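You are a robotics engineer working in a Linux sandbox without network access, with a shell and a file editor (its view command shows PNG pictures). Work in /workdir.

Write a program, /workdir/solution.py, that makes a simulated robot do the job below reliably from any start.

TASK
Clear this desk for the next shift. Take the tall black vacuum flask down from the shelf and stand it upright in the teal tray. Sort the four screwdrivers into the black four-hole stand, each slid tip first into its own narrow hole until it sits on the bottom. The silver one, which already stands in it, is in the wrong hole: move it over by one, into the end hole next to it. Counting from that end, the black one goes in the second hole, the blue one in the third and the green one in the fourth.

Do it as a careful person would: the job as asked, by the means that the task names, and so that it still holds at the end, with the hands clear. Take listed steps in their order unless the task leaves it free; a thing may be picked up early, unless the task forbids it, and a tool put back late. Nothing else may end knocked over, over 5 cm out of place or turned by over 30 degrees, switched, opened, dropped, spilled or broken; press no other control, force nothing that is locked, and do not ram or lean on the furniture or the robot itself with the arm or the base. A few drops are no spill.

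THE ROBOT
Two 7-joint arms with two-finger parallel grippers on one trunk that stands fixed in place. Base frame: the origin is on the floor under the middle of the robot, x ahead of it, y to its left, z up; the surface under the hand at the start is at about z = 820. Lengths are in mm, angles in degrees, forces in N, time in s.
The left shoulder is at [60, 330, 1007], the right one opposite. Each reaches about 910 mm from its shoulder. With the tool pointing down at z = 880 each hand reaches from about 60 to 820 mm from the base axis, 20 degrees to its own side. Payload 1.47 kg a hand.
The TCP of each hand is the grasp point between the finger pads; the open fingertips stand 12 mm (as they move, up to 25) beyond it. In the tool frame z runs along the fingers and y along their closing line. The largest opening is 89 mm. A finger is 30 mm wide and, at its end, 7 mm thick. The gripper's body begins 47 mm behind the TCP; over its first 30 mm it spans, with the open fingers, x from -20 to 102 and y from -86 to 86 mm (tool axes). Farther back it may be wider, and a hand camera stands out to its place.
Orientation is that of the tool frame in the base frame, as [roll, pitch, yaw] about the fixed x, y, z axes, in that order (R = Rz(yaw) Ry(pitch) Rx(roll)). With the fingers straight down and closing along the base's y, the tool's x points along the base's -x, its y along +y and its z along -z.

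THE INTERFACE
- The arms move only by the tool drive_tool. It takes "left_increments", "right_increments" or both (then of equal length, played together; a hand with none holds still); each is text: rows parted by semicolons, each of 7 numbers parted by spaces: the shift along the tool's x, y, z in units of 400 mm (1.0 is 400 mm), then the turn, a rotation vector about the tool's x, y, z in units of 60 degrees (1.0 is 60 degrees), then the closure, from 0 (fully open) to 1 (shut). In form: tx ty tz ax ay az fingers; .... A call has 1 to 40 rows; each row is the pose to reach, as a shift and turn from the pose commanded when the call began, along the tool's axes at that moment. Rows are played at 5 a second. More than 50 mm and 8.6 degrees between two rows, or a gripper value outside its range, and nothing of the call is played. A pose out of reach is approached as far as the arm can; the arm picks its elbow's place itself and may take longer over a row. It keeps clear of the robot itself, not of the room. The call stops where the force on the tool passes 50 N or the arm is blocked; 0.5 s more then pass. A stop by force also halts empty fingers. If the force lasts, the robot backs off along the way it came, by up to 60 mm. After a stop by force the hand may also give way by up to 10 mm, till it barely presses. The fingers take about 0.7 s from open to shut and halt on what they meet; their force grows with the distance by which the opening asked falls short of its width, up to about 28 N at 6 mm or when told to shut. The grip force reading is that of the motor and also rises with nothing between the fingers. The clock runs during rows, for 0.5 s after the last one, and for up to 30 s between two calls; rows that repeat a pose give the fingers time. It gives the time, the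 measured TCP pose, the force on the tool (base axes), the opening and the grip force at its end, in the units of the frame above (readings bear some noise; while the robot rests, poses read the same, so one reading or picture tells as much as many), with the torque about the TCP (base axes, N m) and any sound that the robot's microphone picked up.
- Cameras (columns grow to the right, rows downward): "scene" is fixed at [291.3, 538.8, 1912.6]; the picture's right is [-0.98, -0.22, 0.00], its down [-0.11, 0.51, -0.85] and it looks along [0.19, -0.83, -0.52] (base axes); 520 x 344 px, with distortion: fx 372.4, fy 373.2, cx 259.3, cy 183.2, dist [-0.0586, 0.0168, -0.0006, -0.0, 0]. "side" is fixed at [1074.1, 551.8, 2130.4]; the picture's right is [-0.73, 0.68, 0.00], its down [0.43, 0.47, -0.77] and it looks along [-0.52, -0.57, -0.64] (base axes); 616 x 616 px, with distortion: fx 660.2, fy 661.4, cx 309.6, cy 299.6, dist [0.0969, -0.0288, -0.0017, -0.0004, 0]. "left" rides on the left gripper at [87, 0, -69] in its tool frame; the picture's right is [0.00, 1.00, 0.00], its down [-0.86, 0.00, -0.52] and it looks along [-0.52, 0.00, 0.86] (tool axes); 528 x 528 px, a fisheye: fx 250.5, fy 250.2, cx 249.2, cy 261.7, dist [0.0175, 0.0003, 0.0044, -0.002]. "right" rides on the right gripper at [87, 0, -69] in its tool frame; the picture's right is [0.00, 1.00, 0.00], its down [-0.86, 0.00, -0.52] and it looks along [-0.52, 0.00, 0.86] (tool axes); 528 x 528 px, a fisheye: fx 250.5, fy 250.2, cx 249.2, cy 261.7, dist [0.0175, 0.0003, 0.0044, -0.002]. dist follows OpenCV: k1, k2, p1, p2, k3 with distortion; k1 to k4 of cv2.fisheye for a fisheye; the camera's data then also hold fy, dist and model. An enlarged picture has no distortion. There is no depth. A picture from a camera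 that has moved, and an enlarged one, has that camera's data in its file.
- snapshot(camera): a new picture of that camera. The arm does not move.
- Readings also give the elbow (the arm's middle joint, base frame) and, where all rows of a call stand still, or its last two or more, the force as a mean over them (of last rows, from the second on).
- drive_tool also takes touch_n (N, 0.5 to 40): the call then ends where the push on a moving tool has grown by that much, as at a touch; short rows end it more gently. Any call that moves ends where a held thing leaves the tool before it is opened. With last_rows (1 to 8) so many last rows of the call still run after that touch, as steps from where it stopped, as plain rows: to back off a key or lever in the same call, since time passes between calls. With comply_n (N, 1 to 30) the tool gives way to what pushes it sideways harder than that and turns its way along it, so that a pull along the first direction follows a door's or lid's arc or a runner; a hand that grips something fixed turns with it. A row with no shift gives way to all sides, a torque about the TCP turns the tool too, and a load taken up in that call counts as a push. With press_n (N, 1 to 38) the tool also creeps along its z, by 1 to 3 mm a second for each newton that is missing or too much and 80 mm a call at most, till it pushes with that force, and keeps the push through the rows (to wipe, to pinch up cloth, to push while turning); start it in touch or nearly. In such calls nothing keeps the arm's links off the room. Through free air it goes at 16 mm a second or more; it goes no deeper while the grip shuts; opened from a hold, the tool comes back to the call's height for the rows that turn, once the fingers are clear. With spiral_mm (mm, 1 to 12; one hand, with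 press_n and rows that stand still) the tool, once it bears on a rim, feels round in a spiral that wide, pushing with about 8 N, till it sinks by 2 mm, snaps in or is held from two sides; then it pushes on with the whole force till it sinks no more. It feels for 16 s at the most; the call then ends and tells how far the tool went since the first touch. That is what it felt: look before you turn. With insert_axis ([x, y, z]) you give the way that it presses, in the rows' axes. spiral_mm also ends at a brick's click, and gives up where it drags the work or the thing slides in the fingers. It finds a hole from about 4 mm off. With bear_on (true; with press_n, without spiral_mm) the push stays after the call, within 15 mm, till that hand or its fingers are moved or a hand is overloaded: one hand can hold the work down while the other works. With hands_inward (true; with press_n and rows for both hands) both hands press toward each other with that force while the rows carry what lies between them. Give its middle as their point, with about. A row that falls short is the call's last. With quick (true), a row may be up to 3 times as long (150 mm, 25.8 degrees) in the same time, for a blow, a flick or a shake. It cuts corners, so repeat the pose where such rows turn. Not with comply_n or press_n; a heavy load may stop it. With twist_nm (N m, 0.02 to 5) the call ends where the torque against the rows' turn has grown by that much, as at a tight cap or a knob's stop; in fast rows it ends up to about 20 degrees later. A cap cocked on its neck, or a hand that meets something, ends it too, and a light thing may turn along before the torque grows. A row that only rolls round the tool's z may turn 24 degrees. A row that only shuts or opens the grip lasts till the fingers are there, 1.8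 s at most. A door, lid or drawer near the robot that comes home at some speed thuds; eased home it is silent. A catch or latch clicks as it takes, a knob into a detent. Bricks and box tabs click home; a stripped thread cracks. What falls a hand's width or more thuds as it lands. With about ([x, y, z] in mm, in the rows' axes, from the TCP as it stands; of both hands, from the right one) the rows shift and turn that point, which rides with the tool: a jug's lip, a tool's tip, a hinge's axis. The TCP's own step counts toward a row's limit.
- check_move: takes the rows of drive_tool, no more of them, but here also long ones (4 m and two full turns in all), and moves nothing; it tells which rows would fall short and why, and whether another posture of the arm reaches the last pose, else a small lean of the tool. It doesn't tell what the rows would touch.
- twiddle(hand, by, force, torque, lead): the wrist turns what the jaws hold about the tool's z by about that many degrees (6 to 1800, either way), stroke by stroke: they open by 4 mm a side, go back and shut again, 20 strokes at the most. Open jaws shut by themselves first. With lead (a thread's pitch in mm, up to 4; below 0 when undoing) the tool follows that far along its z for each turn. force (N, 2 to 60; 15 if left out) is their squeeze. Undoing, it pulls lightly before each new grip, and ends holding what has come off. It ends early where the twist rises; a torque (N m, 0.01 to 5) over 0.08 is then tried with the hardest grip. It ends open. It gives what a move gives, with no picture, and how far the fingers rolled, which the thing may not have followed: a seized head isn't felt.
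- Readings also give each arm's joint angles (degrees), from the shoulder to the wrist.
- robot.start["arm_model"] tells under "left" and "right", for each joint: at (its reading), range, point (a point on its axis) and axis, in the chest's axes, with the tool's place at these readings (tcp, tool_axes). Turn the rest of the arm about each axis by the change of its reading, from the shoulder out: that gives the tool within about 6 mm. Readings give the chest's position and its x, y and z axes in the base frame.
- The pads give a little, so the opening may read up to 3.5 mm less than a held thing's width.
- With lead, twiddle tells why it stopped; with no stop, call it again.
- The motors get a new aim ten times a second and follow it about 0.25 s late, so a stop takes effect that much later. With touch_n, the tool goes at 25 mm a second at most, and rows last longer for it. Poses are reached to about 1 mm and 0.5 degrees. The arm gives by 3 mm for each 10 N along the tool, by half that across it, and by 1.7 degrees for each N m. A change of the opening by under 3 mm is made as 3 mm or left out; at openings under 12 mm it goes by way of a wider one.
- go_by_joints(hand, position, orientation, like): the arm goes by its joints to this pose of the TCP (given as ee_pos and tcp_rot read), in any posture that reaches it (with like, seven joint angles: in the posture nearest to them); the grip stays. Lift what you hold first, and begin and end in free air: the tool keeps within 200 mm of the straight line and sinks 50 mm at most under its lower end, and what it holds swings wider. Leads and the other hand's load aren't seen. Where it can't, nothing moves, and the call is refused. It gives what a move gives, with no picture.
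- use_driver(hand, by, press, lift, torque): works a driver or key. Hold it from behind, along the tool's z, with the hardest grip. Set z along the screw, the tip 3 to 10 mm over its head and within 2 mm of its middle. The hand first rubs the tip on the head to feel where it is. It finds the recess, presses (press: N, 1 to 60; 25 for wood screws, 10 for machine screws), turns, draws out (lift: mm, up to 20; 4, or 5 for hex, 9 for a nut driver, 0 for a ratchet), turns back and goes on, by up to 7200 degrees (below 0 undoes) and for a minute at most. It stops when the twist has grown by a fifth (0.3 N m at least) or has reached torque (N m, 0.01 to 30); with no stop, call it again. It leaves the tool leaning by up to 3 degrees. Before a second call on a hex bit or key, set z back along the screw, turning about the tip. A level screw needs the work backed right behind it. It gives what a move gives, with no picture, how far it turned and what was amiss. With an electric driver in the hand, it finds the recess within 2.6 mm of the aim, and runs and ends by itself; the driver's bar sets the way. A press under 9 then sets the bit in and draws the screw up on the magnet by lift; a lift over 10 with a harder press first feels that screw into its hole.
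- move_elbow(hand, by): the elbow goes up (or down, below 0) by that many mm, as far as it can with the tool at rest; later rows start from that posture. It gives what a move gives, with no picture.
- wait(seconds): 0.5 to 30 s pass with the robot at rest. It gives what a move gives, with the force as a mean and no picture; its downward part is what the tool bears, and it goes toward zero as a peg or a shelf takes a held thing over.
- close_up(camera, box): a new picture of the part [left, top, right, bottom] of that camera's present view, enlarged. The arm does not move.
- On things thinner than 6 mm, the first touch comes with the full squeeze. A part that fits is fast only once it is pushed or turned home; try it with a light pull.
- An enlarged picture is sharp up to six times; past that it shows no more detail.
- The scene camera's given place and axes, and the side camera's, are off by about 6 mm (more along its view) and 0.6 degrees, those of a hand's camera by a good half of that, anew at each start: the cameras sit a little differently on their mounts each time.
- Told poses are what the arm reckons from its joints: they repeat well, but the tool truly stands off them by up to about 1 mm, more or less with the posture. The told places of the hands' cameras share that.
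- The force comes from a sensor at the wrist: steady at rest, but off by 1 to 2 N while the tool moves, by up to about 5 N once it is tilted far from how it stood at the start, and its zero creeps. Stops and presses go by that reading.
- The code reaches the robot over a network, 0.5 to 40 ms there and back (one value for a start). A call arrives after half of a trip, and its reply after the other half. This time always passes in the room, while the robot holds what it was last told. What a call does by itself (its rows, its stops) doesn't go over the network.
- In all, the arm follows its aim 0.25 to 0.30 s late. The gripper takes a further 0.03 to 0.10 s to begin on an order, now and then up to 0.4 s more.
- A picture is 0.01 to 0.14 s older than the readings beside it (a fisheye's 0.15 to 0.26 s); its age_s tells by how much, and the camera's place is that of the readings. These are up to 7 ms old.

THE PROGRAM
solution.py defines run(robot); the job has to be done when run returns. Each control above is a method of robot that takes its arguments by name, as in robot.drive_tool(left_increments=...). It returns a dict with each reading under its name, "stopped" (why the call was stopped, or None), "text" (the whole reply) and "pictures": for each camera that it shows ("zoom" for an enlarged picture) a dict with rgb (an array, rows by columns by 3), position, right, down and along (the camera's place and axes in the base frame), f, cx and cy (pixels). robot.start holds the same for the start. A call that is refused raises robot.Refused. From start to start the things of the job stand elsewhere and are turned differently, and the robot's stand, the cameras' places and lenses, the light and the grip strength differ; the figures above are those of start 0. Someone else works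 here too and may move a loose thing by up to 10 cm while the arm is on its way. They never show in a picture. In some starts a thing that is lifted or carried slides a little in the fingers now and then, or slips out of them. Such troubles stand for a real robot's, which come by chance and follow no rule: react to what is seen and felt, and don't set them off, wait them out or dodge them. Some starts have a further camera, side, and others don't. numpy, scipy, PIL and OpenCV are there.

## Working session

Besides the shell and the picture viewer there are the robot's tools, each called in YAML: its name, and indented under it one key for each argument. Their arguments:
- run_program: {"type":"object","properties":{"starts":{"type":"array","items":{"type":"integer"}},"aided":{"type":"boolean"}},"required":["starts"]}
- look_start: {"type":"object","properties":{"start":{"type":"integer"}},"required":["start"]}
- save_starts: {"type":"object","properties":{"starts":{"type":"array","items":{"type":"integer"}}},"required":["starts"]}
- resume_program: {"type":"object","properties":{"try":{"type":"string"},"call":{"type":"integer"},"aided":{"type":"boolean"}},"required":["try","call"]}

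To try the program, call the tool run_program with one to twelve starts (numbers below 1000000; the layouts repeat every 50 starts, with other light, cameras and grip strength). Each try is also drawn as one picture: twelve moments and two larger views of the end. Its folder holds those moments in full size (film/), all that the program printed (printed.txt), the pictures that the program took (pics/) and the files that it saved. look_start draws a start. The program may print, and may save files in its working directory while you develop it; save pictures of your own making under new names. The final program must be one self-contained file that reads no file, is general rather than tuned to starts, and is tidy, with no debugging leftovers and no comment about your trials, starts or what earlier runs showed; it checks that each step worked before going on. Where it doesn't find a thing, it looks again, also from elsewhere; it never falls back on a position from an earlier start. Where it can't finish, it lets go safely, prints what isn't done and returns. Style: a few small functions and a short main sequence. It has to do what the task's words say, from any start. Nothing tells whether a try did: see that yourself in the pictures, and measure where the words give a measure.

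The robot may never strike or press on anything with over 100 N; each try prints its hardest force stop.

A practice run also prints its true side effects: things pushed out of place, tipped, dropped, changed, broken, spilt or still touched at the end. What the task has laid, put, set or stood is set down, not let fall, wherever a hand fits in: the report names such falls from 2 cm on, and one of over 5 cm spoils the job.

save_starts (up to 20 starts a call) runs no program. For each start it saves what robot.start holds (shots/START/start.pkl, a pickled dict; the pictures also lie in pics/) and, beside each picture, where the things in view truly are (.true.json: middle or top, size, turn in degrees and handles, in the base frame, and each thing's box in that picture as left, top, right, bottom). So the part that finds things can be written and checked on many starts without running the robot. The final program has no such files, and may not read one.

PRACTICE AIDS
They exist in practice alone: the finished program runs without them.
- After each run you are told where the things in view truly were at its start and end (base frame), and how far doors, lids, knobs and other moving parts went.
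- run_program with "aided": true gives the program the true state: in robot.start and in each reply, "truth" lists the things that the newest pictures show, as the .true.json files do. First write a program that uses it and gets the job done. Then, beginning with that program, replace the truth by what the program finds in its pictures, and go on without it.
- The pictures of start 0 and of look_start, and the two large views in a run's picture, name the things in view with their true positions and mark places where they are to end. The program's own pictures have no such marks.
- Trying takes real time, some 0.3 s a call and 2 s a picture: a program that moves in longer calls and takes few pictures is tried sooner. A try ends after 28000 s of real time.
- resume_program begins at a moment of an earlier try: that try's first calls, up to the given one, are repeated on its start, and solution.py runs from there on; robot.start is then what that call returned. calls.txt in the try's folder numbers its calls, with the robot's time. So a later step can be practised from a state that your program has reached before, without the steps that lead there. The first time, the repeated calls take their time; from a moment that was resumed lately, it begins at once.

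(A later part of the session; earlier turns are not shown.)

```bash
cd /workdir && ls && cat mk.sh && wc -l src/*.py && cat src/a_head.py src/b_arm.py
```

```text
dev.py
devlib.py
e1.py
ends.py
fake.py
final_v5.py
keep_spy.py
lg.sh
log.txt
meas.py
mk.sh
mont.py
o1.txt
o2.txt
pics
pv.py
runs
s1.txt
s2.txt
shots
show.py
solution.py
src
src_old1
src_v2
src_v3
src_v4
src_v5
src_v6
start0
t1.py
t10.py
t11.py
t12.py
t13.py
t14.py
t15.py
t16.py
t17.py
t18.py
t19.py
t2.py
t20.py
t21.py
t22.py
t23.py
t24.py
t25.py
t26.py
t27.py
t28.py
t29.py
t3.py
t30.py
t31.py
t32.py
t33.py
t34.py
t35.py
t36.py
t37.py
t38.py
t39.py
t4.py
t40.py
t41.py
t42.py
t43.py
t44.py
t5.py
t6.py
t7.py
t8.py
t9.py
t_carry.py
t_ins.py
tab.py
v
#!/bin/bash
cd /workdir/src; cat a_head.py c_eye.py d_find.py b_arm.py e_steps.py $1 > ../solution.py; cd ..; python -c "import solution"; wc -l solution.py
  286 src/a_head.py
  274 src/b_arm.py
  158 src/c_eye.py
  121 src/d_find.py
  353 src/e_steps.py
   17 src/p_head.py
  129 src/x_aided.py
   50 src/x_dist.py
   30 src/x_probe.py
  107 src/x_spy.py
   77 src/x_var.py
 1602 total
"""Clears the desk: the flask goes from the shelf into the tray, the screwdrivers into their stand.

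All work is done in the desk frame (mm, degrees): the origin is on the floor under the desk's front
edge, level with the right end of the blue mat; x points to the wall, y to the left, z up.
"""
import contextlib
import copy
import itertools
import warnings
from collections import namedtuple

import cv2
import numpy as np
from scipy.spatial.transform import Rotation

warnings.filterwarnings("ignore", "Gimbal lock")
RNG = np.random.default_rng(0)
UP = np.array([0.0, 0.0, 1.0])

# The workplace. Furniture and equipment to keep clear of are boxes (low corner, high corner).
DESK_Z, MAT_Z, SHELF_Z, WALL_X = 820.0, 824.0, 1310.0, 260.0
MAT_MIDDLE, MAT_SIZE = np.array([169.0, 258.0, MAT_Z]), (300.0, 520.0)
DESK_MIDDLE, WORK_MIDDLE = np.array([120.0, -100.0, DESK_Z]), np.array([120.0, -280.0, 1000.0])
STATION_MIDDLE, STATION_SIZE = np.array([163.0, 174.0, 1375.0]), (100.0, 225.0)
FURNITURE = [
    ((0, -650, 700), (500, 2000, DESK_Z)),          # desk
    ((-450, -2500, 0), (500, -640, DESK_Z)),        # side desk
    ((-250, -2500, DESK_Z), (500, -670, 1000)),     # things on the side desk
    ((150, -650, 1278), (500, 2000, SHELF_Z)),      # shelf
    ((170, -2500, 1290), (500, -720, 1420)),        # side shelf
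    ((WALL_X, -605, 0), (500, -105, 2500)),         # pillar
    ((238, -605, DESK_Z), (500, -105, 850)),        # skirting
    ((240, -190, DESK_Z), (500, -105, 1280)),       # post
    ((165, -200, 1130), (500, -150, 1280)),         # shelf bracket
    ((238, -600, 1010), (500, -490, 1125)),         # wall switch
    ((246, -180, 1365), (500, -150, 2500)),         # cable duct
    ((400, -2500, 0), (500, 2000, 2500)),           # wall
    ((80, -122, 1305), (500, 5, 1640)),             # power supply and the bags on it
    ((110, 5, 1190), (500, 2000, 1480)),            # rework station and its short cord
    ((122, 25, 1050), (145, 105, 1310)),            # its long cord
    ((-10, 290, DESK_Z), (500, 2000, 1290)),        # microscope
    ((-410, 200, 0), (-190, 800, 1080)),            # chair back
    ((-430, 260, 1080), (-190, 800, 1420)),         # headrest
    ((-410, 190, 0), (0, 800, 760)),                # seat
]

# The things of the job.
FLASK_R, FLASK_H, BAR_AT, BAR_R = 50.0, 212.0, 85.3, 7.4
TRAY_SIZE, TRAY_FLOOR, TRAY_RIM = (200.0, 130.0), 828.0, 849.0
STAND_SIZE, STAND_TOP, HOLE_FLOOR, HOLE_PITCH = (50.0, 130.0), 895.0, 828.0, 30.0
DRIVER_LEN, DRIVER_R, DRIVER_GRIP, LIFT = 124.0, 6.1, 103.0, 92.0
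DRIVER_ORDER = ("silver", "black", "blue", "green")
BOUNDS = {"flask": ((-50, -50, 0), (93, 50, FLASK_H)), "tray": ((-100, -65, 0), (100, 65, 25)),
          "stand": ((-25, -65, 0), (25, 65, 75)), **{name: ((-6, -6, 0), (6, 6, DRIVER_LEN)) for name in DRIVER_ORDER}}

# The robot.
FULL_OPENING, WIDE_OPENING, NARROW_OPENING = 88.8, 38.0, 29.0
CAMERA = np.array([87.0, 0.0, -69.0])
STILL = np.tile(np.eye(4), (4, 1, 1))
AMPLE, SCANT = 40.0, 8.0        # slack that is enough, and the least that will do

# Choices, the preferred first. A view is (point, bearing, slope, distance, the fingers' dip); a grip on the flask's
# handle is (height, the fingers' dip); a relay is a place (x, y, the fingers' heading) on the desk where the flask
# waits for a new grip; a swing is the fingers' heading across the stand.
DESK_VIEW = (8, 47, 330, 44)
LOOKOUTS = [((110, -200, 860), 40, 55, 340, 35), ((110, -400, 830), 0, 65, 320, 45), ((130, 30, 860), 40, 50, 340, 35)]
HANDLE_GRIPS = [(128, 12), (128, 0), (128, 25), (128, -12), (128, 35), (102, 0), (102, -12), (102, -20)]
RELAYS = [(100, -450, -15), (70, -430, -20), (130, -420, -15), (70, -500, -25)]
SWINGS = (85, 75, 65, 50, 100, 0, 20, -20, -85)
HOLE_OFFSETS = [2.6 * np.array(step) for step in itertools.product(range(-2, 3), repeat=2) if np.hypot(*step) < 2.5]


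class Trouble(Exception):
    """A step did not work out."""


# ---------------------------------------------------------------- geometry

def turn(axis, degrees):
    return Rotation.from_euler(axis, degrees, degrees=True).as_matrix()


def pose(rotation, position):
    frame = np.eye(4)
    frame[:3, :3], frame[:3, 3] = rotation, position
    return frame


def flat(x, y, yaw, z=0.0):
    """The frame of something that stands level at (x, y, z), turned by yaw."""
    return pose(turn("z", yaw), (x, y, z))


def shifted(frame, offset):
    return pose(frame[:3, :3], frame[:3, 3] + offset)


def backed(frame, distance):
    """The tool pose drawn back along its own fingers."""
    return shifted(frame, -distance * frame[:3, 2])


def apply(frame, points):
    return np.asarray(points, float) @ frame[:3, :3].T + frame[:3, 3]


def mismatch(first, second, points):
    """How far apart two frames put these points, at the most."""
    return np.linalg.norm(apply(first, points) - apply(second, points), axis=1).max()


def heading(yaw, dip=0.0):
    """Tool axes with the fingers pointing along yaw and dipping by dip, the camera on top."""
    return turn("z", yaw) @ turn("y", dip) @ np.array([[0, 0, 1], [0, -1, 0], [1, 0, 0]], float)


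def viewpoint(point, bearing, slope, distance, dip):
    """The tool pose in which the hand's camera looks at the point along that bearing, down that slope."""
    axes = heading(bearing, dip)
    return pose(axes, point - distance * heading(bearing, slope)[:, 2] - axes @ CAMERA)


def yaw_of(frame):
    return np.degrees(np.arctan2(frame[1, 0], frame[0, 0]))


def unit(vectors):
    return vectors / np.linalg.norm(vectors, axis=-1, keepdims=True)


def grid(*axes):
    return np.array(list(itertools.product(*axes)), float)


def in_rows(poses, step=40.0, swing=7.0):
    """Straight lines through the poses, cut into rows of at most step mm and swing degrees."""
    rows = [poses[0]]
    for a, b in zip(poses, poses[1:]):
        twist = Rotation.from_matrix(a[:3, :3].T @ b[:3, :3]).as_rotvec()
        shift = b[:3, 3] - a[:3, 3]
        count = int(max(np.linalg.norm(shift) / step, np.degrees(np.linalg.norm(twist)) / swing)) + 1
        for part in np.arange(1, count + 1) / count:
            rotation = a[:3, :3] @ Rotation.from_rotvec(twist * part).as_matrix()
            rows.append(pose(rotation, a[:3, 3] + shift * part))
    return np.array(rows)


def climb(score, guesses, spread, rounds=10, count=120):
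    """The parameters that score best: from the best guess on, by ever finer random tries."""
    guesses = np.atleast_2d(np.asarray(guesses, float))
    scores = score(guesses)
    best, top = guesses[scores.argmax()], scores.max()
    for level in range(rounds):
        tries = best + RNG.normal(size=(count, len(best))) * np.multiply(spread, 0.7 ** level)
        scores = score(tries)
        if scores.max() > top:
            best, top = tries[scores.argmax()], scores.max()
    return best


# ---------------------------------------------------------------- keeping clear

def block(frame, low, high):
    """An obstacle: the box between two corners, given in that frame."""
    low, high = np.array(low, float), np.array(high, float)
    return frame @ pose(np.eye(3), (low + high) / 2), (high - low) / 2


def gaps(centres, radii, blocks):
    """The least distance between each set of balls (..., ball, 3) and the obstacles."""
    least = np.full(centres.shape[:-2], np.inf)
    for frame, half in blocks:
        beyond = np.abs((centres - frame[:3, 3]) @ frame[:3, :3]) - half
        outside = np.maximum(beyond, 0)
        distance = np.sqrt(np.einsum("...i,...i", outside, outside)) + np.minimum(beyond.max(-1), 0)
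        least = np.minimum(least, (distance - radii).min(-1))
    return least


def hand_balls(opening):
    """Balls (x, y, z, radius) in the tool frame that cover the gripper at this opening."""
    half, tip = opening / 2, fingertip(opening)
    balls = [(95, 0, -78, 24), (58, 0, -108, 14), (-32, 0, -88, 26), (-32, 0, -110, 26), (0, 0, -150, 46)]
    for side in (-1, 1):
        balls += [(x, side * (half + 3.5), tip - 4, 4) for x in (-11, 11)]
        balls += [(0, side * (half + 6), tip - 32, 16), (0, side * (42 + 0.4 * opening), -46 - 0.2 * opening, 12),
                  (0, side * 30, -60, 25), (0, side * 20, -105, 34)]
    return np.array(balls, float)


def fingertip(opening):
    """How far beyond the TCP the fingertips stand."""
    return np.sqrt(55.0 ** 2 - (opening / 2 - 8.9) ** 2) - 30.0


def placed(frames, balls):
    """The centres of balls that ride with each of the frames."""
    return np.einsum("...ij,bj->...bi", frames[..., :3, :3], balls[:, :3]) + frames[..., None, :3, 3]


class Chain:
    """One arm's kinematics in the desk frame, for many postures at a time."""

    def __init__(self, start, hand, to_desk):
        model = start["arm_model"][hand]
        chest = to_desk @ pose(np.array(start["chest axes"]).T, start["chest position"])
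        self.zero, (self.low, self.high) = np.array(model["at"]), np.array(model["range"]).T
        self.points = apply(chest, model["point"])
        self.axes = unit(np.array(model["axis"]) @ chest[:3, :3].T)
        self.tool = chest @ pose(np.array(model["tool_axes"]).T, model["tcp"])
        self.trunk = [block(chest, (-110, -440, -400), (170, 440, -260)),      # plate
                      block(chest, (-110, -55, -400), (20, 55, 800)),          # mast
                      block(chest, (-150, -90, 480), (110, 90, 800))]          # head

    def forward(self, postures):
        """The tool's frames, a point on each joint's axis, and those axes."""
        link = np.broadcast_to(np.eye(4), (len(postures), 4, 4))
        points, axes = [], []
        for point, axis, angle in zip(self.points, self.axes, np.radians(postures - self.zero).T):
            points.append(link[:, :3, :3] @ point + link[:, :3, 3])
            axes.append(link[:, :3, :3] @ axis)
            cross, joint = np.cross(np.eye(3), axis), np.tile(np.eye(4), (len(postures), 1, 1))
            joint[:, :3, :3] += np.multiply.outer(np.sin(angle), cross)
            joint[:, :3, :3] += np.multiply.outer(1 - np.cos(angle), cross @ cross)
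            joint[:, :3, 3] = point - joint[:, :3, :3] @ point
            link = link @ joint
        return link @ self.tool, np.stack(points, 1), np.stack(axes, 1)

    def solve(self, target, postures, steps):
        """Moves the postures to the pose by the least joint motion, as the robot does; gives the miss too."""
        for _ in range(steps):
            tools, points, axes = self.forward(postures)
            twist = Rotation.from_matrix(target[:3, :3] @ tools[:, :3, :3].transpose(0, 2, 1)).as_rotvec()
            error = np.hstack([target[:3, 3] - tools[:, :3, 3], 200 * twist])
            jacobian = np.concatenate([np.cross(axes, tools[:, None, :3, 3] - points), 200 * axes], 2)
            weights = np.linalg.solve(jacobian.transpose(0, 2, 1) @ jacobian + 50 * np.eye(6), error[..., None])
            change = np.degrees(jacobian @ weights)[..., 0]
            change /= np.maximum(1, np.abs(change).max(1, keepdims=True) / 25)
            postures = np.clip(postures + change, self.low, self.high)
        return postures, np.linalg.norm(error, axis=1)

    def link_balls(self, postures):
        """The tool's frames, and the centres and radii of balls that cover the links, shoulder first."""
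        tools, points, axes = self.forward(postures)
        shoulder, elbow, wrist = points[:, 1], points[:, 3], points[:, 4]
        bend = wrist + axes[:, 4] * np.sum((elbow - wrist) * axes[:, 4], 1, keepdims=True)
        balls = [(shoulder - 180 * UP, 65), (shoulder - 90 * UP, 65), (shoulder, 85),
                 ((shoulder + points[:, 2]) / 2, 70), (elbow, 95), (bend, 62),
                 ((2 * bend + wrist) / 3, 60), ((bend + 2 * wrist) / 3, 60),
                 (wrist + 35 * axes[:, 5], 50), (wrist - 35 * axes[:, 5], 50),
                 (tools[:, :3, 3] - 243 * tools[:, :3, 2], 48), (tools[:, :3, 3] - 195 * tools[:, :3, 2], 43)]
        return tools, np.stack([c for c, _ in balls], 1), np.array([r for _, r in balls], float)

    def slack(self, postures, blocks, hand, with_hand=False):
        """How much room (in mm or the like) each posture leaves to the obstacles, itself and its limits."""
        tools, centres, radii = self.link_balls(postures)
        centres, radii = np.concatenate([centres, placed(tools, hand)], 1), np.concatenate([radii, hand[:, 3]])
        moving = slice(3, None if with_hand else 12)
        room = gaps(centres[:, moving], radii[moving], blocks)
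        trunk = gaps(centres[:, 3:], radii[3:], self.trunk) - 15
        apart = np.linalg.norm(centres[:, :4, None] - centres[:, None, 8:], axis=-1) - radii[:4, None] - radii[8:]
        limits = np.minimum(postures - self.low, self.high - postures).min(1)
        stretch = postures[:, 3] - 25
        return np.min([room, trunk, apart.min((1, 2)), 2 * limits - 4, 2 * stretch], 0)

    def follow(self, postures, rows):
        """What becomes of the postures at each of the rows, and the slack left by the pace of the joints."""
        way, ease = [], np.full(len(postures), np.inf)
        for row in rows:
            reached, miss = self.solve(row, postures, 4)
            ease = np.minimum(ease, np.where(miss < 2, 100 - 3 * np.abs(reached - postures).max(1), -100))
            postures = reached
            way.append(reached)
        return np.concatenate(way), ease

    def trace(self, postures, rows, blocks, hand):
        """The least slack on the way when the rows are driven from each of the postures."""
        way, ease = self.follow(postures, rows)
        return np.minimum(ease, self.slack(way, blocks, hand).reshape(len(rows), -1).min(0))

    def postures_at(self, target, near):
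        """Many postures that put the tool at the pose."""
        seeds = np.vstack([near + RNG.normal(size=(30, 7)) * np.linspace(0, 50, 30)[:, None],
                           RNG.uniform(self.low, self.high, (330, 7))])
        postures, miss = self.solve(target, np.clip(seeds, self.low, self.high), 30)
        return postures[miss < 1]


# ---------------------------------------------------------------- the robot

class Cell:
    """The robot at the desk, with what it has seen there."""

    def __init__(self, robot):
        self.robot, self.reply = robot, robot.start
        self.to_desk = np.eye(4)
        self.arms = [Arm(self, "right"), Arm(self, "left")]
        self.things, self.holes, self.view = {}, [None] * 4, None
        self.undone = ["flask", *DRIVER_ORDER]

    def place_desk(self, desk):
        """From now on everything is reckoned in that frame; the arm nearer to the work comes first."""
        self.to_desk = np.linalg.inv(desk) @ self.to_desk
        for arm in self.arms:
            arm.chain = Chain(self.robot.start, arm.hand, self.to_desk)
        self.arms.sort(key=lambda arm: np.linalg.norm(arm.chain.points[1] - WORK_MIDDLE))

    def obstacles(self, without=()):
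        """The furniture, and the things where they were last seen."""
        return ([block(np.eye(4), *corners) for corners in FURNITURE]
                + [block(frame, *BOUNDS[name]) for name, frame in self.things.items() if name not in without])

    def room(self, way, balls, without=()):
        """How near balls that ride along the way come to any obstacle."""
        return gaps(placed(in_rows(way), balls), balls[:, 3], self.obstacles(without)).min()

    def assign(self, options, way_of, without=()):
        """An arm and an option whose way it can drive, or None."""
        plans = ((arm, arm.choose(options, way_of, without)) for arm in self.arms)
        return next((plan for plan in plans if plan[1]), None)

    def look_at(self, point, bearing, slope, distance, dip, opening=NARROW_OPENING):
        """A hand's view of the point from about that bearing, slope and distance."""
        changes = sorted(grid((0, 15, -15, 30, -30, 45, -45), (0, 10, 20), (0, -50, 50)),
                         key=lambda change: np.abs(change) @ (1, 2, 0.3))
        ways = ([viewpoint(point, bearing + swing, slope + steeper, distance + farther, dip + steeper)]
                for swing, steeper, farther in changes)
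        plan = self.assign([way for way in ways if self.room(way, hand_balls(opening)) > 30], list)
        if not plan:
            raise Trouble("no hand has a place to look from")
        arm, way = plan
        arm.grip(opening)
        arm.travel(way)
        return arm.look()


class Arm:
    """One arm with its gripper and camera. It works while the other one rests where it began."""

    def __init__(self, cell, hand):
        self.cell, self.hand, self.chain = cell, hand, None
        self.home, self.opening = self.joints(), FULL_OPENING
        self.trail = []                                 # the way it has come with what it holds
        self.hole_offset = np.zeros(2)                  # where it last felt a hole, from where it saw it
        self.camera_error = Found(np.zeros(3), 0.5)
        self.view_of(cell.robot.start["pictures"][hand])

    def read(self, name):
        return np.array(self.cell.reply[f"{self.hand}_{name}"])

    def joints(self):
        return self.read("joint angles")

    def width(self):
        return float(self.read("grip_width"))

    def tool(self):
        rotation = Rotation.from_euler("xyz", self.read("tcp_rot"), degrees=True).as_matrix()
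        return self.cell.to_desk @ pose(rotation, self.read("ee_pos"))

    def fellow(self):
        return next(arm for arm in self.cell.arms if arm is not self)

    def obstacles(self, without=()):
        tools, centres, radii = self.fellow().chain.link_balls(self.fellow().home[None])
        return [*self.cell.obstacles(without), block(tools[0], (-55, -86, -150), (120, 86, 25)),
                *(block(np.eye(4), centre - radius, centre + radius) for centre, radius in zip(centres[0], radii))]

    # Looking

    def view_of(self, picture):
        """The view from the hand's camera; wide open fingertips show how far it sits from its told place."""
        view, tool = View(picture, self.cell.to_desk), self.tool()
        if self.width() > FULL_OPENING - 1:
            seen = find_fingertips(view, tool)
            if seen.score > self.camera_error.score:
                self.camera_error = Found((tool - seen.frame)[:3, 3] @ tool[:3, :3], seen.score)
        view.frame = shifted(view.frame, tool[:3, :3] @ self.camera_error.frame)
        return view.ignoring(gripper_boxes(tool, self.width()))

    def look(self):
        return self.view_of(self.cell.robot.snapshot(camera=self.hand)["pictures"][self.hand])

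    # Moving in straight lines

    def play(self, steps, **options):
        """One call of rows, given as poses in the present tool frame; tells why it was stopped, if it was."""
        turns = Rotation.from_matrix(steps[:, :3, :3]).as_rotvec(degrees=True)
        closure = np.full(len(steps), 1 - self.opening / FULL_OPENING)
        rows = np.column_stack([steps[:, :3, 3] / 400, turns / 60, closure])
        options[f"{self.hand}_increments"] = "; ".join(" ".join(f"{value:.5f}" for value in row) for row in rows)
        self.cell.reply = self.cell.robot.drive_tool(**options)
        if self.trail and self.width() < 5:
            self.trail = []
            raise Trouble(f"the {self.hand} hand lost what it held")
        return self.cell.reply["stopped"]

    def drive(self, *poses, step=35.0, **options):
        """Moves the tool through the poses; tells why it was stopped, if it was."""
        rows = in_rows([self.tool(), *poses, poses[-1]], step)[1:]
        for part in np.split(rows, range(40, len(rows), 40)):
            stopped = self.play(np.linalg.inv(self.tool()) @ part, **options)
            if self.trail:
                self.trail += list(part[:np.abs(part - self.tool()).sum((1, 2)).argmin() + 1])
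            if stopped:
                return stopped
        return None

    def move(self, *poses, step=35.0):
        """As drive, through what should be free air."""
        postures, _ = self.chain.follow(self.joints()[None], in_rows([self.tool(), *poses]))
        _, centres, radii = self.chain.link_balls(postures)
        if gaps(centres[:, 3:], radii[3:], self.obstacles(self.cell.things)).min() < -8:
            raise Trouble(f"the {self.hand} arm has no room for its next move")
        stopped = self.drive(*poses, step=step)
        if stopped or np.linalg.norm((self.tool() - poses[-1])[:3, 3]) > 8:
            raise Trouble(f"the {self.hand} arm fell short of its aim: {stopped or 'out of reach'}")

    def height_over(self, aim):
        return (self.tool() - aim)[2, 3]

    # Gripping

    def grip(self, opening):
        if opening != self.opening:
            self.opening = opening
            self.play(STILL)

    def seize(self, thickness):
        """Shuts the fingers on something that thick."""
        self.grip(0)
        if abs(self.width() - thickness) > 4:
            raise Trouble(f"the {self.hand} hand shut to {self.width():.0f} mm, not to {thickness:.0f}")
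        self.trail = [self.tool()]

    def release(self):
        """Opens and draws back; from a handle, a little lower and level, so as not to hook it."""
        at_handle, self.trail = self.width() > BAR_R + DRIVER_R + 0.8, []
        self.grip(NARROW_OPENING)
        here, back = self.tool(), -self.tool()[:3, 2]
        if at_handle and abs(back[2]) < 0.35:
            here, back = shifted(here, -14 * UP), unit(back * (1, 1, 0))
        self.drive(here, shifted(here, 75 * back), step=12)

    def let_go(self):
        """Takes what the hand holds back the way it came, sets it down there and lets go."""
        if self.trail:
            way_back = [tool for tool in self.trail[::-1] if np.linalg.norm((tool - self.trail[0])[:3, 3]) > 20]
            way_down = [shifted(self.trail[0], height * UP) for height in (20, -10)]
            self.drive(*way_back, way_down[0])
            self.drive(way_down[1], step=4, touch_n=4)
        if self.opening == 0:
            self.release()

    # Planning

    def rate(self, way, blocks):
        """The postures from which the way can be driven, best first, and the slack that each leaves."""
        now = self.joints()
        postures = self.chain.postures_at(way[0], now)
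        if not len(postures) or len(way) > 1 and not len(self.chain.postures_at(way[-2], now)):
            return postures[:0], np.zeros(0)
        slack = self.chain.trace(postures, in_rows(way), blocks, hand_balls(self.width()))
        slack = np.where(np.abs(postures[:, None] - postures).max(2) < 10, slack, np.inf).min(1)
        order = np.argsort(0.04 * np.linalg.norm(postures - now, axis=1) - np.minimum(slack, AMPLE))
        return postures[order], slack[order]

    def choose(self, options, way_of, without=()):
        """The first option whose way leaves ample slack, else the best; None if none can be driven."""
        blocks, best, top = self.obstacles(without), None, SCANT
        for option in options:
            slack = self.rate(way_of(option), blocks)[1].max(initial=0)
            if slack > top:
                best, top = option, slack
            if top >= 2 * SCANT:
                break
        return best

    def slack(self, postures):
        """How much room the arm with its empty hand has in each of the postures (..., 7)."""
        slack = self.chain.slack(postures.reshape(-1, 7), self.obstacles(), hand_balls(self.width()), True)
        return slack.reshape(postures.shape[:-1])

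    def way_out(self, posture, most):
        """Postures that lead from that one, by so many small steps at the most, to where there is ample room."""
        way = [posture]
        while len(way) <= most and self.slack(way[-1]) < AMPLE:
            steps = np.linspace(way[-1], way[-1] + RNG.normal(size=(300, 7)) * 4, 5)[1:]
            slack = self.slack(steps)
            way.append(steps[-1, np.argmax(slack[-1] + 2 * slack.min(0))])
        return way

    def vias(self, start, goal):
        """The postures to go by so as to keep clear of everything between those two; None if none are found."""
        ends = self.slack(np.array([start, goal]))

        def shortfall(vias, count, margin):
            knots = np.concatenate([np.tile(start, (len(vias), 1)), vias, np.tile(goal, (len(vias), 1))], 1)
            blend = np.maximum(1 - np.abs(np.linspace(0, 3, count)[:, None] - np.arange(4)), 0)
            way = blend @ knots.reshape(-1, 4, 7)
            from_ends = np.stack([np.abs(way - end).max(2) for end in (start, goal)], 2)
            return np.maximum(np.minimum(margin, (ends - 4 + from_ends).min(2)) - self.slack(way), 0), way

        def score(vias):
            lack, way = shortfall(vias, 28, AMPLE)
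            return -(lack ** 2).mean(1) - 0.05 * np.linalg.norm(np.diff(way, axis=1), axis=2).sum(1)

        straight = np.concatenate([(2 * start + goal) / 3, (start + 2 * goal) / 3])
        if not shortfall(straight[None], 100, AMPLE - 10)[0].any():
            return []
        for spread in (25, 50, 70):
            guesses = straight + np.tile(RNG.normal(size=(200, 7)), 2) * spread * RNG.uniform(size=(200, 1))
            vias = climb(score, guesses, spread * 0.6, rounds=9, count=60)
            if not shortfall(vias[None], 150, AMPLE - 20)[0].any():
                return [vias[:7], vias[7:]]
        return None

    def route(self, goal):
        """Postures that lead clear of everything from the present one to the goal; empty if none are found."""
        for most in (0, 7):
            out, into = self.way_out(self.joints(), most), self.way_out(goal, most)
            vias = self.vias(out[-1], into[-1])
            if vias is not None:
                return [*out, *vias, *into[::-1]]
        return []

    def hop_to(self, goal):
        """Goes by the joints to the posture, in hops too short to stray from a clear route; False if there is none."""
        knots = self.route(goal)
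        for a, b in zip(knots, knots[1:]):
            for posture in np.linspace(a, b, int(np.abs(b - a).max() / 16) + 2)[1:]:
                tool = np.linalg.inv(self.cell.to_desk) @ self.chain.forward(posture[None])[0][0]
                angles = Rotation.from_matrix(tool[:3, :3]).as_euler("xyz", degrees=True)
                try:
                    self.cell.reply = self.cell.robot.go_by_joints(hand=self.hand, position=tool[:3, 3].tolist(),
                                                                   orientation=angles.tolist(), like=posture.tolist())
                except self.cell.robot.Refused:
                    return False
                if self.cell.reply["stopped"]:
                    raise Trouble(f"the {self.hand} arm was stopped on its way: {self.cell.reply['stopped']}")
                if np.abs(self.joints() - posture).max() > 25:
                    return False
        return bool(knots)

    def rest(self):
        if np.abs(self.joints() - self.home).max() > 15 and not any(self.hop_to(self.home) for _ in range(3)):
            raise Trouble(f"the {self.hand} arm found no route out of the way")

    def travel(self, way, without=()):
        """Goes to the way's first pose, in a posture from which the rest of it can be driven."""
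        self.fellow().rest()
        blocks, balls = self.obstacles(without), hand_balls(self.width())
        postures, slack = self.rate(way, blocks)
        postures = postures[slack > 0]
        for _ in range(6):
            arrived = len(postures) and self.hop_to(postures[0])
            if arrived and self.chain.trace(self.joints()[None], in_rows(way), blocks, balls) > 0:
                return self.move(way[0])
            postures = postures[np.abs(postures - postures[:1]).max(1) > 25]
        raise Trouble(f"the {self.hand} arm found no clear route")
```

```bash
cd /workdir && cat src/e_steps.py
```

```text
# ---------------------------------------------------------------- looking the desk over

def title(name):
    return f"{name} screwdriver" if name in DRIVER_ORDER else name


def locate_desk(cell):
    """Finds the desk frame and the flask roughly, in the first pictures or with the hands turned."""
    views = [View(picture, cell.to_desk) for picture in cell.robot.start["pictures"].values()]
    desk = find_desk(views)
    for arm, swing in itertools.product(cell.arms, (60, -120, 60)):
        if desk.score * len(views) < 0.7:
            arm.drive(arm.tool() @ flat(0, 0, swing))
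            views.append(arm.look())
            desk = find_desk(views)
    if desk.score * len(views) < 0.7:
        raise Trouble("the desk is nowhere to be seen")
    cell.place_desk(desk.frame)
    cell.things["flask"] = find_flask([View(p, cell.to_desk) for p in cell.robot.start["pictures"].values()],
                                      SHELF_PLACES, sizes=6).frame


def locate_mat(cell):
    """Sets the desk frame exactly, by a close look at the mat."""
    for bearing in (35, 60, 10):
        mat = find_mat([cell.look_at(MAT_MIDDLE - (60, 250, 0), bearing, 70, 430, 55, FULL_OPENING)])
        if mat.score > 0.4:
            return cell.place_desk(mat.frame)
    raise Trouble("the mat is nowhere to be seen")


def search(cell, name, finder, least):
    """Finds the thing in the last view of the desk, or else looks for it from elsewhere."""
    for lookout in (None, *LOOKOUTS):
        if lookout:
            cell.view = cell.look_at(*lookout)
        found = finder(cell.view)
        if found.score > least:
            cell.things[name] = found.frame
            return found.frame
    raise Trouble(f"the {title(name)} is nowhere to be seen")


def read_holes(cell):
    """Notes which screwdriver stands in each hole."""
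    for hole in range(4):
        found = find_standing(cell.view, cell.things["stand"], hole)
        name = cell.holes[hole] = colour_of(cell.view, found.frame) if found.score > 0.5 else None
        if name:
            cell.things[name] = upright(cell.things["stand"], hole)


def survey(cell):
    """Looks the desk over; notes where the things are, and which are not yet where they belong."""
    last = cell.things.get("stand")
    cell.view = cell.look_at((DESK_MIDDLE if last is None else last[:3, 3]) + 70 * UP, *DESK_VIEW)
    tray = search(cell, "tray", find_tray, 0.35)
    flask = find_flask([cell.view], tray @ places(range(-56, 57, 4), range(-20, 21, 4), TRAY_FLOOR - MAT_Z, [0]))
    in_tray = cell.things["flask"][2, 3] < TRAY_RIM and flask.score > 0.3
    stand = search(cell, "stand", lambda view: find_stand(view, last), 0.5)
    read_holes(cell)
    if last is None and cell.holes[2] == "silver":
        cell.things["stand"] = stand @ flat(0, 0, 180)
        read_holes(cell)
    cell.things = {name: frame for name, frame in cell.things.items() if name not in DRIVER_ORDER or name in cell.holes}
    for name in DRIVER_ORDER[::-1]:
        found = name not in cell.holes and find_lying(cell.view, name, cell.things)
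        if found and found.score > 0.55:
            cell.things[name] = found.frame
    cell.undone = [] if in_tray else ["flask"]
    cell.undone += [name for name, seen in zip(DRIVER_ORDER, cell.holes) if name != seen]


# ---------------------------------------------------------------- the flask

Carry = namedtuple("Carry", "flask hold goal")      # the flask's frame, the tool in that frame, the flask's goal


def locate_flask(cell):
    """Looks at the flask from three sides: where it was last seen, or else wherever it may stand."""
    last = cell.things["flask"][:3, 3]
    for x, y, z in (last, (195, -300, SHELF_Z), (195, -480, SHELF_Z), (120, -400, DESK_Z), (130, 105, MAT_Z)):
        slope = 10 if z > TRAY_RIM else 35
        guesses = SHELF_PLACES if z > TRAY_RIM else places(range(0, 330, 4), range(-600, 290, 4), z, [0])
        views = [cell.look_at((x, y, z + 110), bearing, slope, 310, max(slope - 20, 0))
                 for bearing in RNG.uniform(-5, 5) + np.array([30, 5, -20])]
        found = find_flask(views, guesses)
        if found.score > 0.4:
            cell.things["flask"] = found.frame
            return found.frame
    raise Trouble("the flask is nowhere to be seen standing")


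def carry_way(carry):
    """From before the handle, out from under all that hangs, down before the goal and onto it, and away."""
    (x, y, z), goal_y = carry.flask[:3, 3], carry.goal[1, 3]
    yaw, goal_yaw, high = yaw_of(carry.flask), yaw_of(carry.goal), max(z + 30, 990)
    stops = [carry.flask, flat(x, y, yaw, z + 30), flat(20, y, yaw, z + 30), flat(20, y, yaw, high),
             flat(15, (y + goal_y) / 2, (yaw + goal_yaw) / 2, (high + 990) / 2), flat(50, goal_y, goal_yaw, 900),
             shifted(carry.goal, (-22, 0, 38)), carry.goal]
    way = [stop @ carry.hold for stop in stops]
    return [backed(way[0], 90), *way, backed(way[-1], 75)]


def choose_carry(cell, arm, flask, goals):
    """How the arm can take the flask by its handle to one of the goals (x, y, z, the fingers' heading), or None."""
    side, without = np.sign(yaw_of(flask)), ("flask", "tray")
    holds = [backed(pose(heading(-90 * side, dip), (BAR_AT, 0, height)), 12) for height, dip in HANDLE_GRIPS]
    lifts = (Carry(flask, hold, flask) for hold in holds)
    carries = (lift._replace(goal=flat(x, y, yaw + 90 * side, z))
               for lift in lifts if arm.choose([carry_way(lift)[:4]], list, without) for x, y, z, yaw in goals)
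    return arm.choose((carry for carry in carries
                       if cell.room(carry_way(carry), hand_balls(NARROW_OPENING), without) > 6
                       and cell.room([carry.goal], FLASK_BALLS, without) > 5), carry_way, without)


def plan_carry(cell, flask):
    """An arm and its carry: into the tray, or to a place on the desk from which a new grip gets it there."""
    x, y, _ = apply(cell.things["tray"], (-10, 0, 0))
    in_tray = [(x, y, TRAY_FLOOR, yaw) for yaw in (20, 5, 30, 45, -15, -35)]
    for arm in cell.arms:
        carry = choose_carry(cell, arm, flask, in_tray)
        if carry:
            return arm, carry
    for arm, (x, y, yaw) in itertools.product(cell.arms, RELAYS):
        carry = choose_carry(cell, arm, flask, [(x, y, DESK_Z, yaw)])
        if carry and any(choose_carry(cell, taker, carry.goal, in_tray) for taker in cell.arms):
            return arm, carry
    return None


def rolled(flask, run):
    """The flask's frame once it has rolled that far to the right along the wall."""
    return flat(WALL_X - FLASK_R, flask[1, 3] - run, yaw_of(flask) + np.degrees(run / FLASK_R), flask[2, 3])


def plan_roll(cell, flask):
    """How far the flask has to roll for a hand to get at its handle, also if it should roll a little short."""
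    yaw = yaw_of(flask)
    runs = [np.radians(np.sign(yaw) * aim - yaw) * FLASK_R for aim in (102, 112, 92, 122, 82)]
    runs = [run for run in runs if abs(run) > 9 and -555 < flask[1, 3] - run < -172 and flask[2, 3] > TRAY_RIM]
    for short, run in itertools.product((6, 0), runs):
        if all(plan_carry(cell, rolled(flask, part)) for part in {run, run - short * np.sign(run)}):
            return run
    raise Trouble("no hand can get at the flask's handle")


def roll_flask(cell, flask):
    """Rolls the flask a little way along the wall, which turns its handle to where a hand can take it."""
    x, y, z = flask[:3, 3]
    run, front = np.clip(plan_roll(cell, flask), -35, 35), WALL_X - 2 * FLASK_R
    stops = [(x - 120, 0.5), (x - FLASK_R - 5, 0.5), (front + 8, 0.5), (front, -1.5), (front - 70, -1.5)]
    way = [backed(pose(heading(0, 10), (depth, y + side * run, z + 65)), fingertip(0)) for depth, side in stops]
    plan = cell.assign([way], list, ["flask"])
    if not plan:
        raise Trouble("no hand can roll the flask")
    arm, way = plan
    arm.grip(NARROW_OPENING)
    arm.travel(way, ["flask"])
    check_flask(arm, flask)
    arm.grip(0)
    arm.move(way[1], step=20)
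    arm.drive(way[2], step=5, touch_n=12)
    arm.drive(shifted(arm.tool(), (0, -2 * run, 0)), step=4, press_n=9)
    arm.drive(backed(arm.tool(), 70), step=20)
    arm.grip(NARROW_OPENING)
    cell.things["flask"] = rolled(flask, run)


def check_flask(arm, flask):
    """A last look from close by; gives the flask's frame more exactly."""
    views = [arm.look()]
    rival = find_flask(views, flask @ places(range(-110, 111, 4), range(-110, 111, 4), 0, [0])).frame
    here, elsewhere = (fit(views, FLASK_LOOKS, guess, (3, 3, 0, 0, 0, 1), (4, 2, 0.8)) for guess in (flask, rival))
    found = elsewhere if elsewhere.score > here.score + 0.1 else here
    if found.score < 0.25 or mismatch(found.frame, flask, [(0, 0, 0), (BAR_AT, 0, 0)]) > 12:
        raise Trouble("the flask is not where it was")
    return found.frame


def carry_flask(cell, arm, carry):
    """Takes the flask by its handle and stands it on its goal."""
    arm.grip(NARROW_OPENING)
    arm.travel(carry_way(carry), ("flask", "tray"))
    before, grasp, lifted, *across, over, down, _ = carry_way(carry._replace(flask=check_flask(arm, carry.flask)))
    arm.move(before, grasp, step=15)
    arm.seize(2 * BAR_R)
    arm.move(lifted, step=6)
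    arm.move(*across, over, step=25)
    touched = arm.drive(shifted(over, -32 * UP), shifted(down, 6 * UP), shifted(down, -8 * UP), step=4, touch_n=5)
    if not touched or arm.height_over(down) > 16:
        raise Trouble("the flask did not come down on its place")
    cell.things["flask"] = arm.tool() @ np.linalg.inv(carry.hold)
    cell.things["flask"][2, 3] = carry.goal[2, 3]
    arm.release()


def move_flask(cell):
    """Carries the flask to the tray, or on its way there; rolls it first if no hand can get at its handle."""
    flask = locate_flask(cell)
    plan = plan_carry(cell, flask)
    if plan:
        carry_flask(cell, *plan)
    else:
        roll_flask(cell, flask)


# ---------------------------------------------------------------- the screwdrivers

# The screwdriver's frame, the tool in that frame, the stand's frame, the hole, the fingers' heading across the
# stand, and how far the wrist turns first so as to get there the long way round.
Sorting = namedtuple("Sorting", "driver hold stand hole swing spin")


def sorting_way(sorting):
    """From before the screwdriver, up and round, to a view of the stand, over the hole and into it, and away."""
    grasp, seated = sorting.driver @ sorting.hold, upright(sorting.stand, sorting.hole, sorting.swing) @ sorting.hold
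    turned = shifted(grasp, (LIFT + abs(sorting.spin) / 2) * UP) @ flat(0, 0, sorting.spin)
    lookout = viewpoint(sorting.stand[:3, 3] + 75 * UP, yaw_of(sorting.stand) + sorting.swing, 65, 290, 45)
    return [backed(grasp, 85), grasp, shifted(grasp, LIFT * UP), turned,
            lookout, shifted(seated, LIFT * UP), seated, backed(seated, 75)]


def has_room(cell, name, sorting):
    """Whether the hand, and the screwdriver in it, stay clear of everything on the way."""
    way = sorting_way(sorting)
    held = np.column_stack([apply(np.linalg.inv(sorting.hold), grid([0], [0], range(5, 120, 15))), np.full(8, 5)])
    return cell.room(way, hand_balls(NARROW_OPENING), [name]) > -3 and cell.room(way[2:6], held, [name]) > 0


def plan_sorting(cell, name):
    """An arm and how it takes that screwdriver, from the desk or from a wrong hole, to its own hole."""
    stand, hole = cell.things["stand"], DRIVER_ORDER.index(name)
    if cell.holes[hole]:
        raise Trouble(f"the {cell.holes[hole]} screwdriver is in the {name} one's hole")
    if name in cell.holes:
        hold = backed(pose(heading(0, 30), DRIVER_GRIP * UP), 10)
        options = [Sorting(upright(stand, cell.holes.index(name), swing), hold, stand, hole, swing, 0)
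                   for swing in SWINGS]
    else:
        driver = search(cell, name, lambda view: find_lying(view, name, cell.things), 0.55)
        hold = backed(pose(heading(0), DRIVER_GRIP * UP), 19.4)
        options = [Sorting(driver, hold, stand, hole, swing, spin) for swing in SWINGS for spin in (0, 120, -120)]
    plan = cell.assign([option for option in options if has_room(cell, name, option)], sorting_way)
    if not plan:
        raise Trouble(f"no hand can get the {name} screwdriver to its hole")
    return plan


def reach_driver(cell, name):
    """Brings a hand before that screwdriver, anew till a look from there shows it where it was thought to be."""
    for _ in range(3):
        arm, sorting = plan_sorting(cell, name)
        arm.grip(WIDE_OPENING)
        arm.travel(sorting_way(sorting))
        cell.view = arm.look()
        if name in cell.holes:
            stand, score = find_stand(cell.view, sorting.stand)
            if score < 0.3:
                break
            cell.things["stand"], driver = stand, upright(stand, cell.holes.index(name), sorting.swing)
        else:
            driver, score = find_lying(cell.view, name, cell.things)
            if score < 0.55:
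                continue
        if mismatch(driver, sorting.driver, [40 * UP, DRIVER_LEN * UP]) < 15:
            return arm, sorting._replace(driver=driver)
    raise Trouble(f"the {name} screwdriver is not where it was")


def lower_driver(arm, sorting):
    """Lowers the held screwdriver till it touches; tells whether that was on the bottom, and lifts it out if not."""
    over, seated = sorting_way(sorting)[5:7]
    arm.move(over, step=25)
    touched = arm.drive(shifted(seated, -7 * UP), step=5, touch_n=4)
    if touched and -5.5 < arm.height_over(seated) < 15:
        return True
    arm.drive(shifted(arm.tool(), -arm.height_over(over) * UP), step=15)
    return False


def slide_in(cell, arm, sorting):
    """Looks at the stand and feels for the hole around the aim; tells whether the screwdriver sits on its bottom."""
    arm.move(sorting_way(sorting._replace(stand=cell.things["stand"]))[4], step=25)
    stand, score = find_stand(arm.look(), cell.things["stand"])
    if score < 0.4:
        return False
    cell.things["stand"] = stand
    for offset in sorted(HOLE_OFFSETS, key=lambda offset: np.linalg.norm(offset - 0.8 * arm.hole_offset)):
        if lower_driver(arm, sorting._replace(stand=stand @ flat(*offset, 0))):
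            arm.hole_offset = offset
            return True
    return False


def sort_driver(cell, name):
    """Takes that screwdriver by its handle and slides it tip first into its hole."""
    arm, sorting = reach_driver(cell, name)
    before, grasp, lifted, turned = sorting_way(sorting)[:4]
    arm.grip(NARROW_OPENING)
    arm.move(before, grasp, step=15)
    arm.seize(2 * DRIVER_R)
    arm.move(lifted, turned, step=15)
    if not any(slide_in(cell, arm, sorting) for _ in range(3)):
        raise Trouble(f"the {name} screwdriver did not go into its hole")
    cell.things[name] = upright(cell.things["stand"], sorting.hole)
    arm.release()


# ---------------------------------------------------------------- the job

def attempt(cell, step, *arguments):
    """Does the step and tells whether it worked; if it did not, says why and frees the hands."""
    try:
        step(cell, *arguments)
        return True
    except (Trouble, cell.robot.Refused) as trouble:
        print(f"Trouble: {trouble}.")
    for arm in cell.arms:
        with contextlib.suppress(Trouble, cell.robot.Refused):
            arm.let_go()
    return False


def insist(cell, step):
    """Repeats a step without which nothing can go on."""
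    if not any(attempt(cell, step) for _ in range(3)):
        raise Trouble("the job cannot go on")


def put_away(cell, name, tries, step, *arguments):
    """Repeats the step till a look over the desk shows that thing where it belongs."""
    for _ in range(tries):
        if name in cell.undone:
            attempt(cell, step, *arguments)
            insist(cell, survey)


def run(robot):
    cell = Cell(robot)
    with contextlib.suppress(Trouble):
        for step in (locate_desk, locate_mat, survey):
            insist(cell, step)
        for _ in range(2):
            put_away(cell, "flask", 12, move_flask)
            for name in DRIVER_ORDER:
                put_away(cell, name, 3, sort_driver, name)
    if cell.undone:
        print(f"Not done: {', '.join(map(title, cell.undone))}.")
    else:
        print("Done: the flask stands in the tray and the screwdrivers are sorted.")
```

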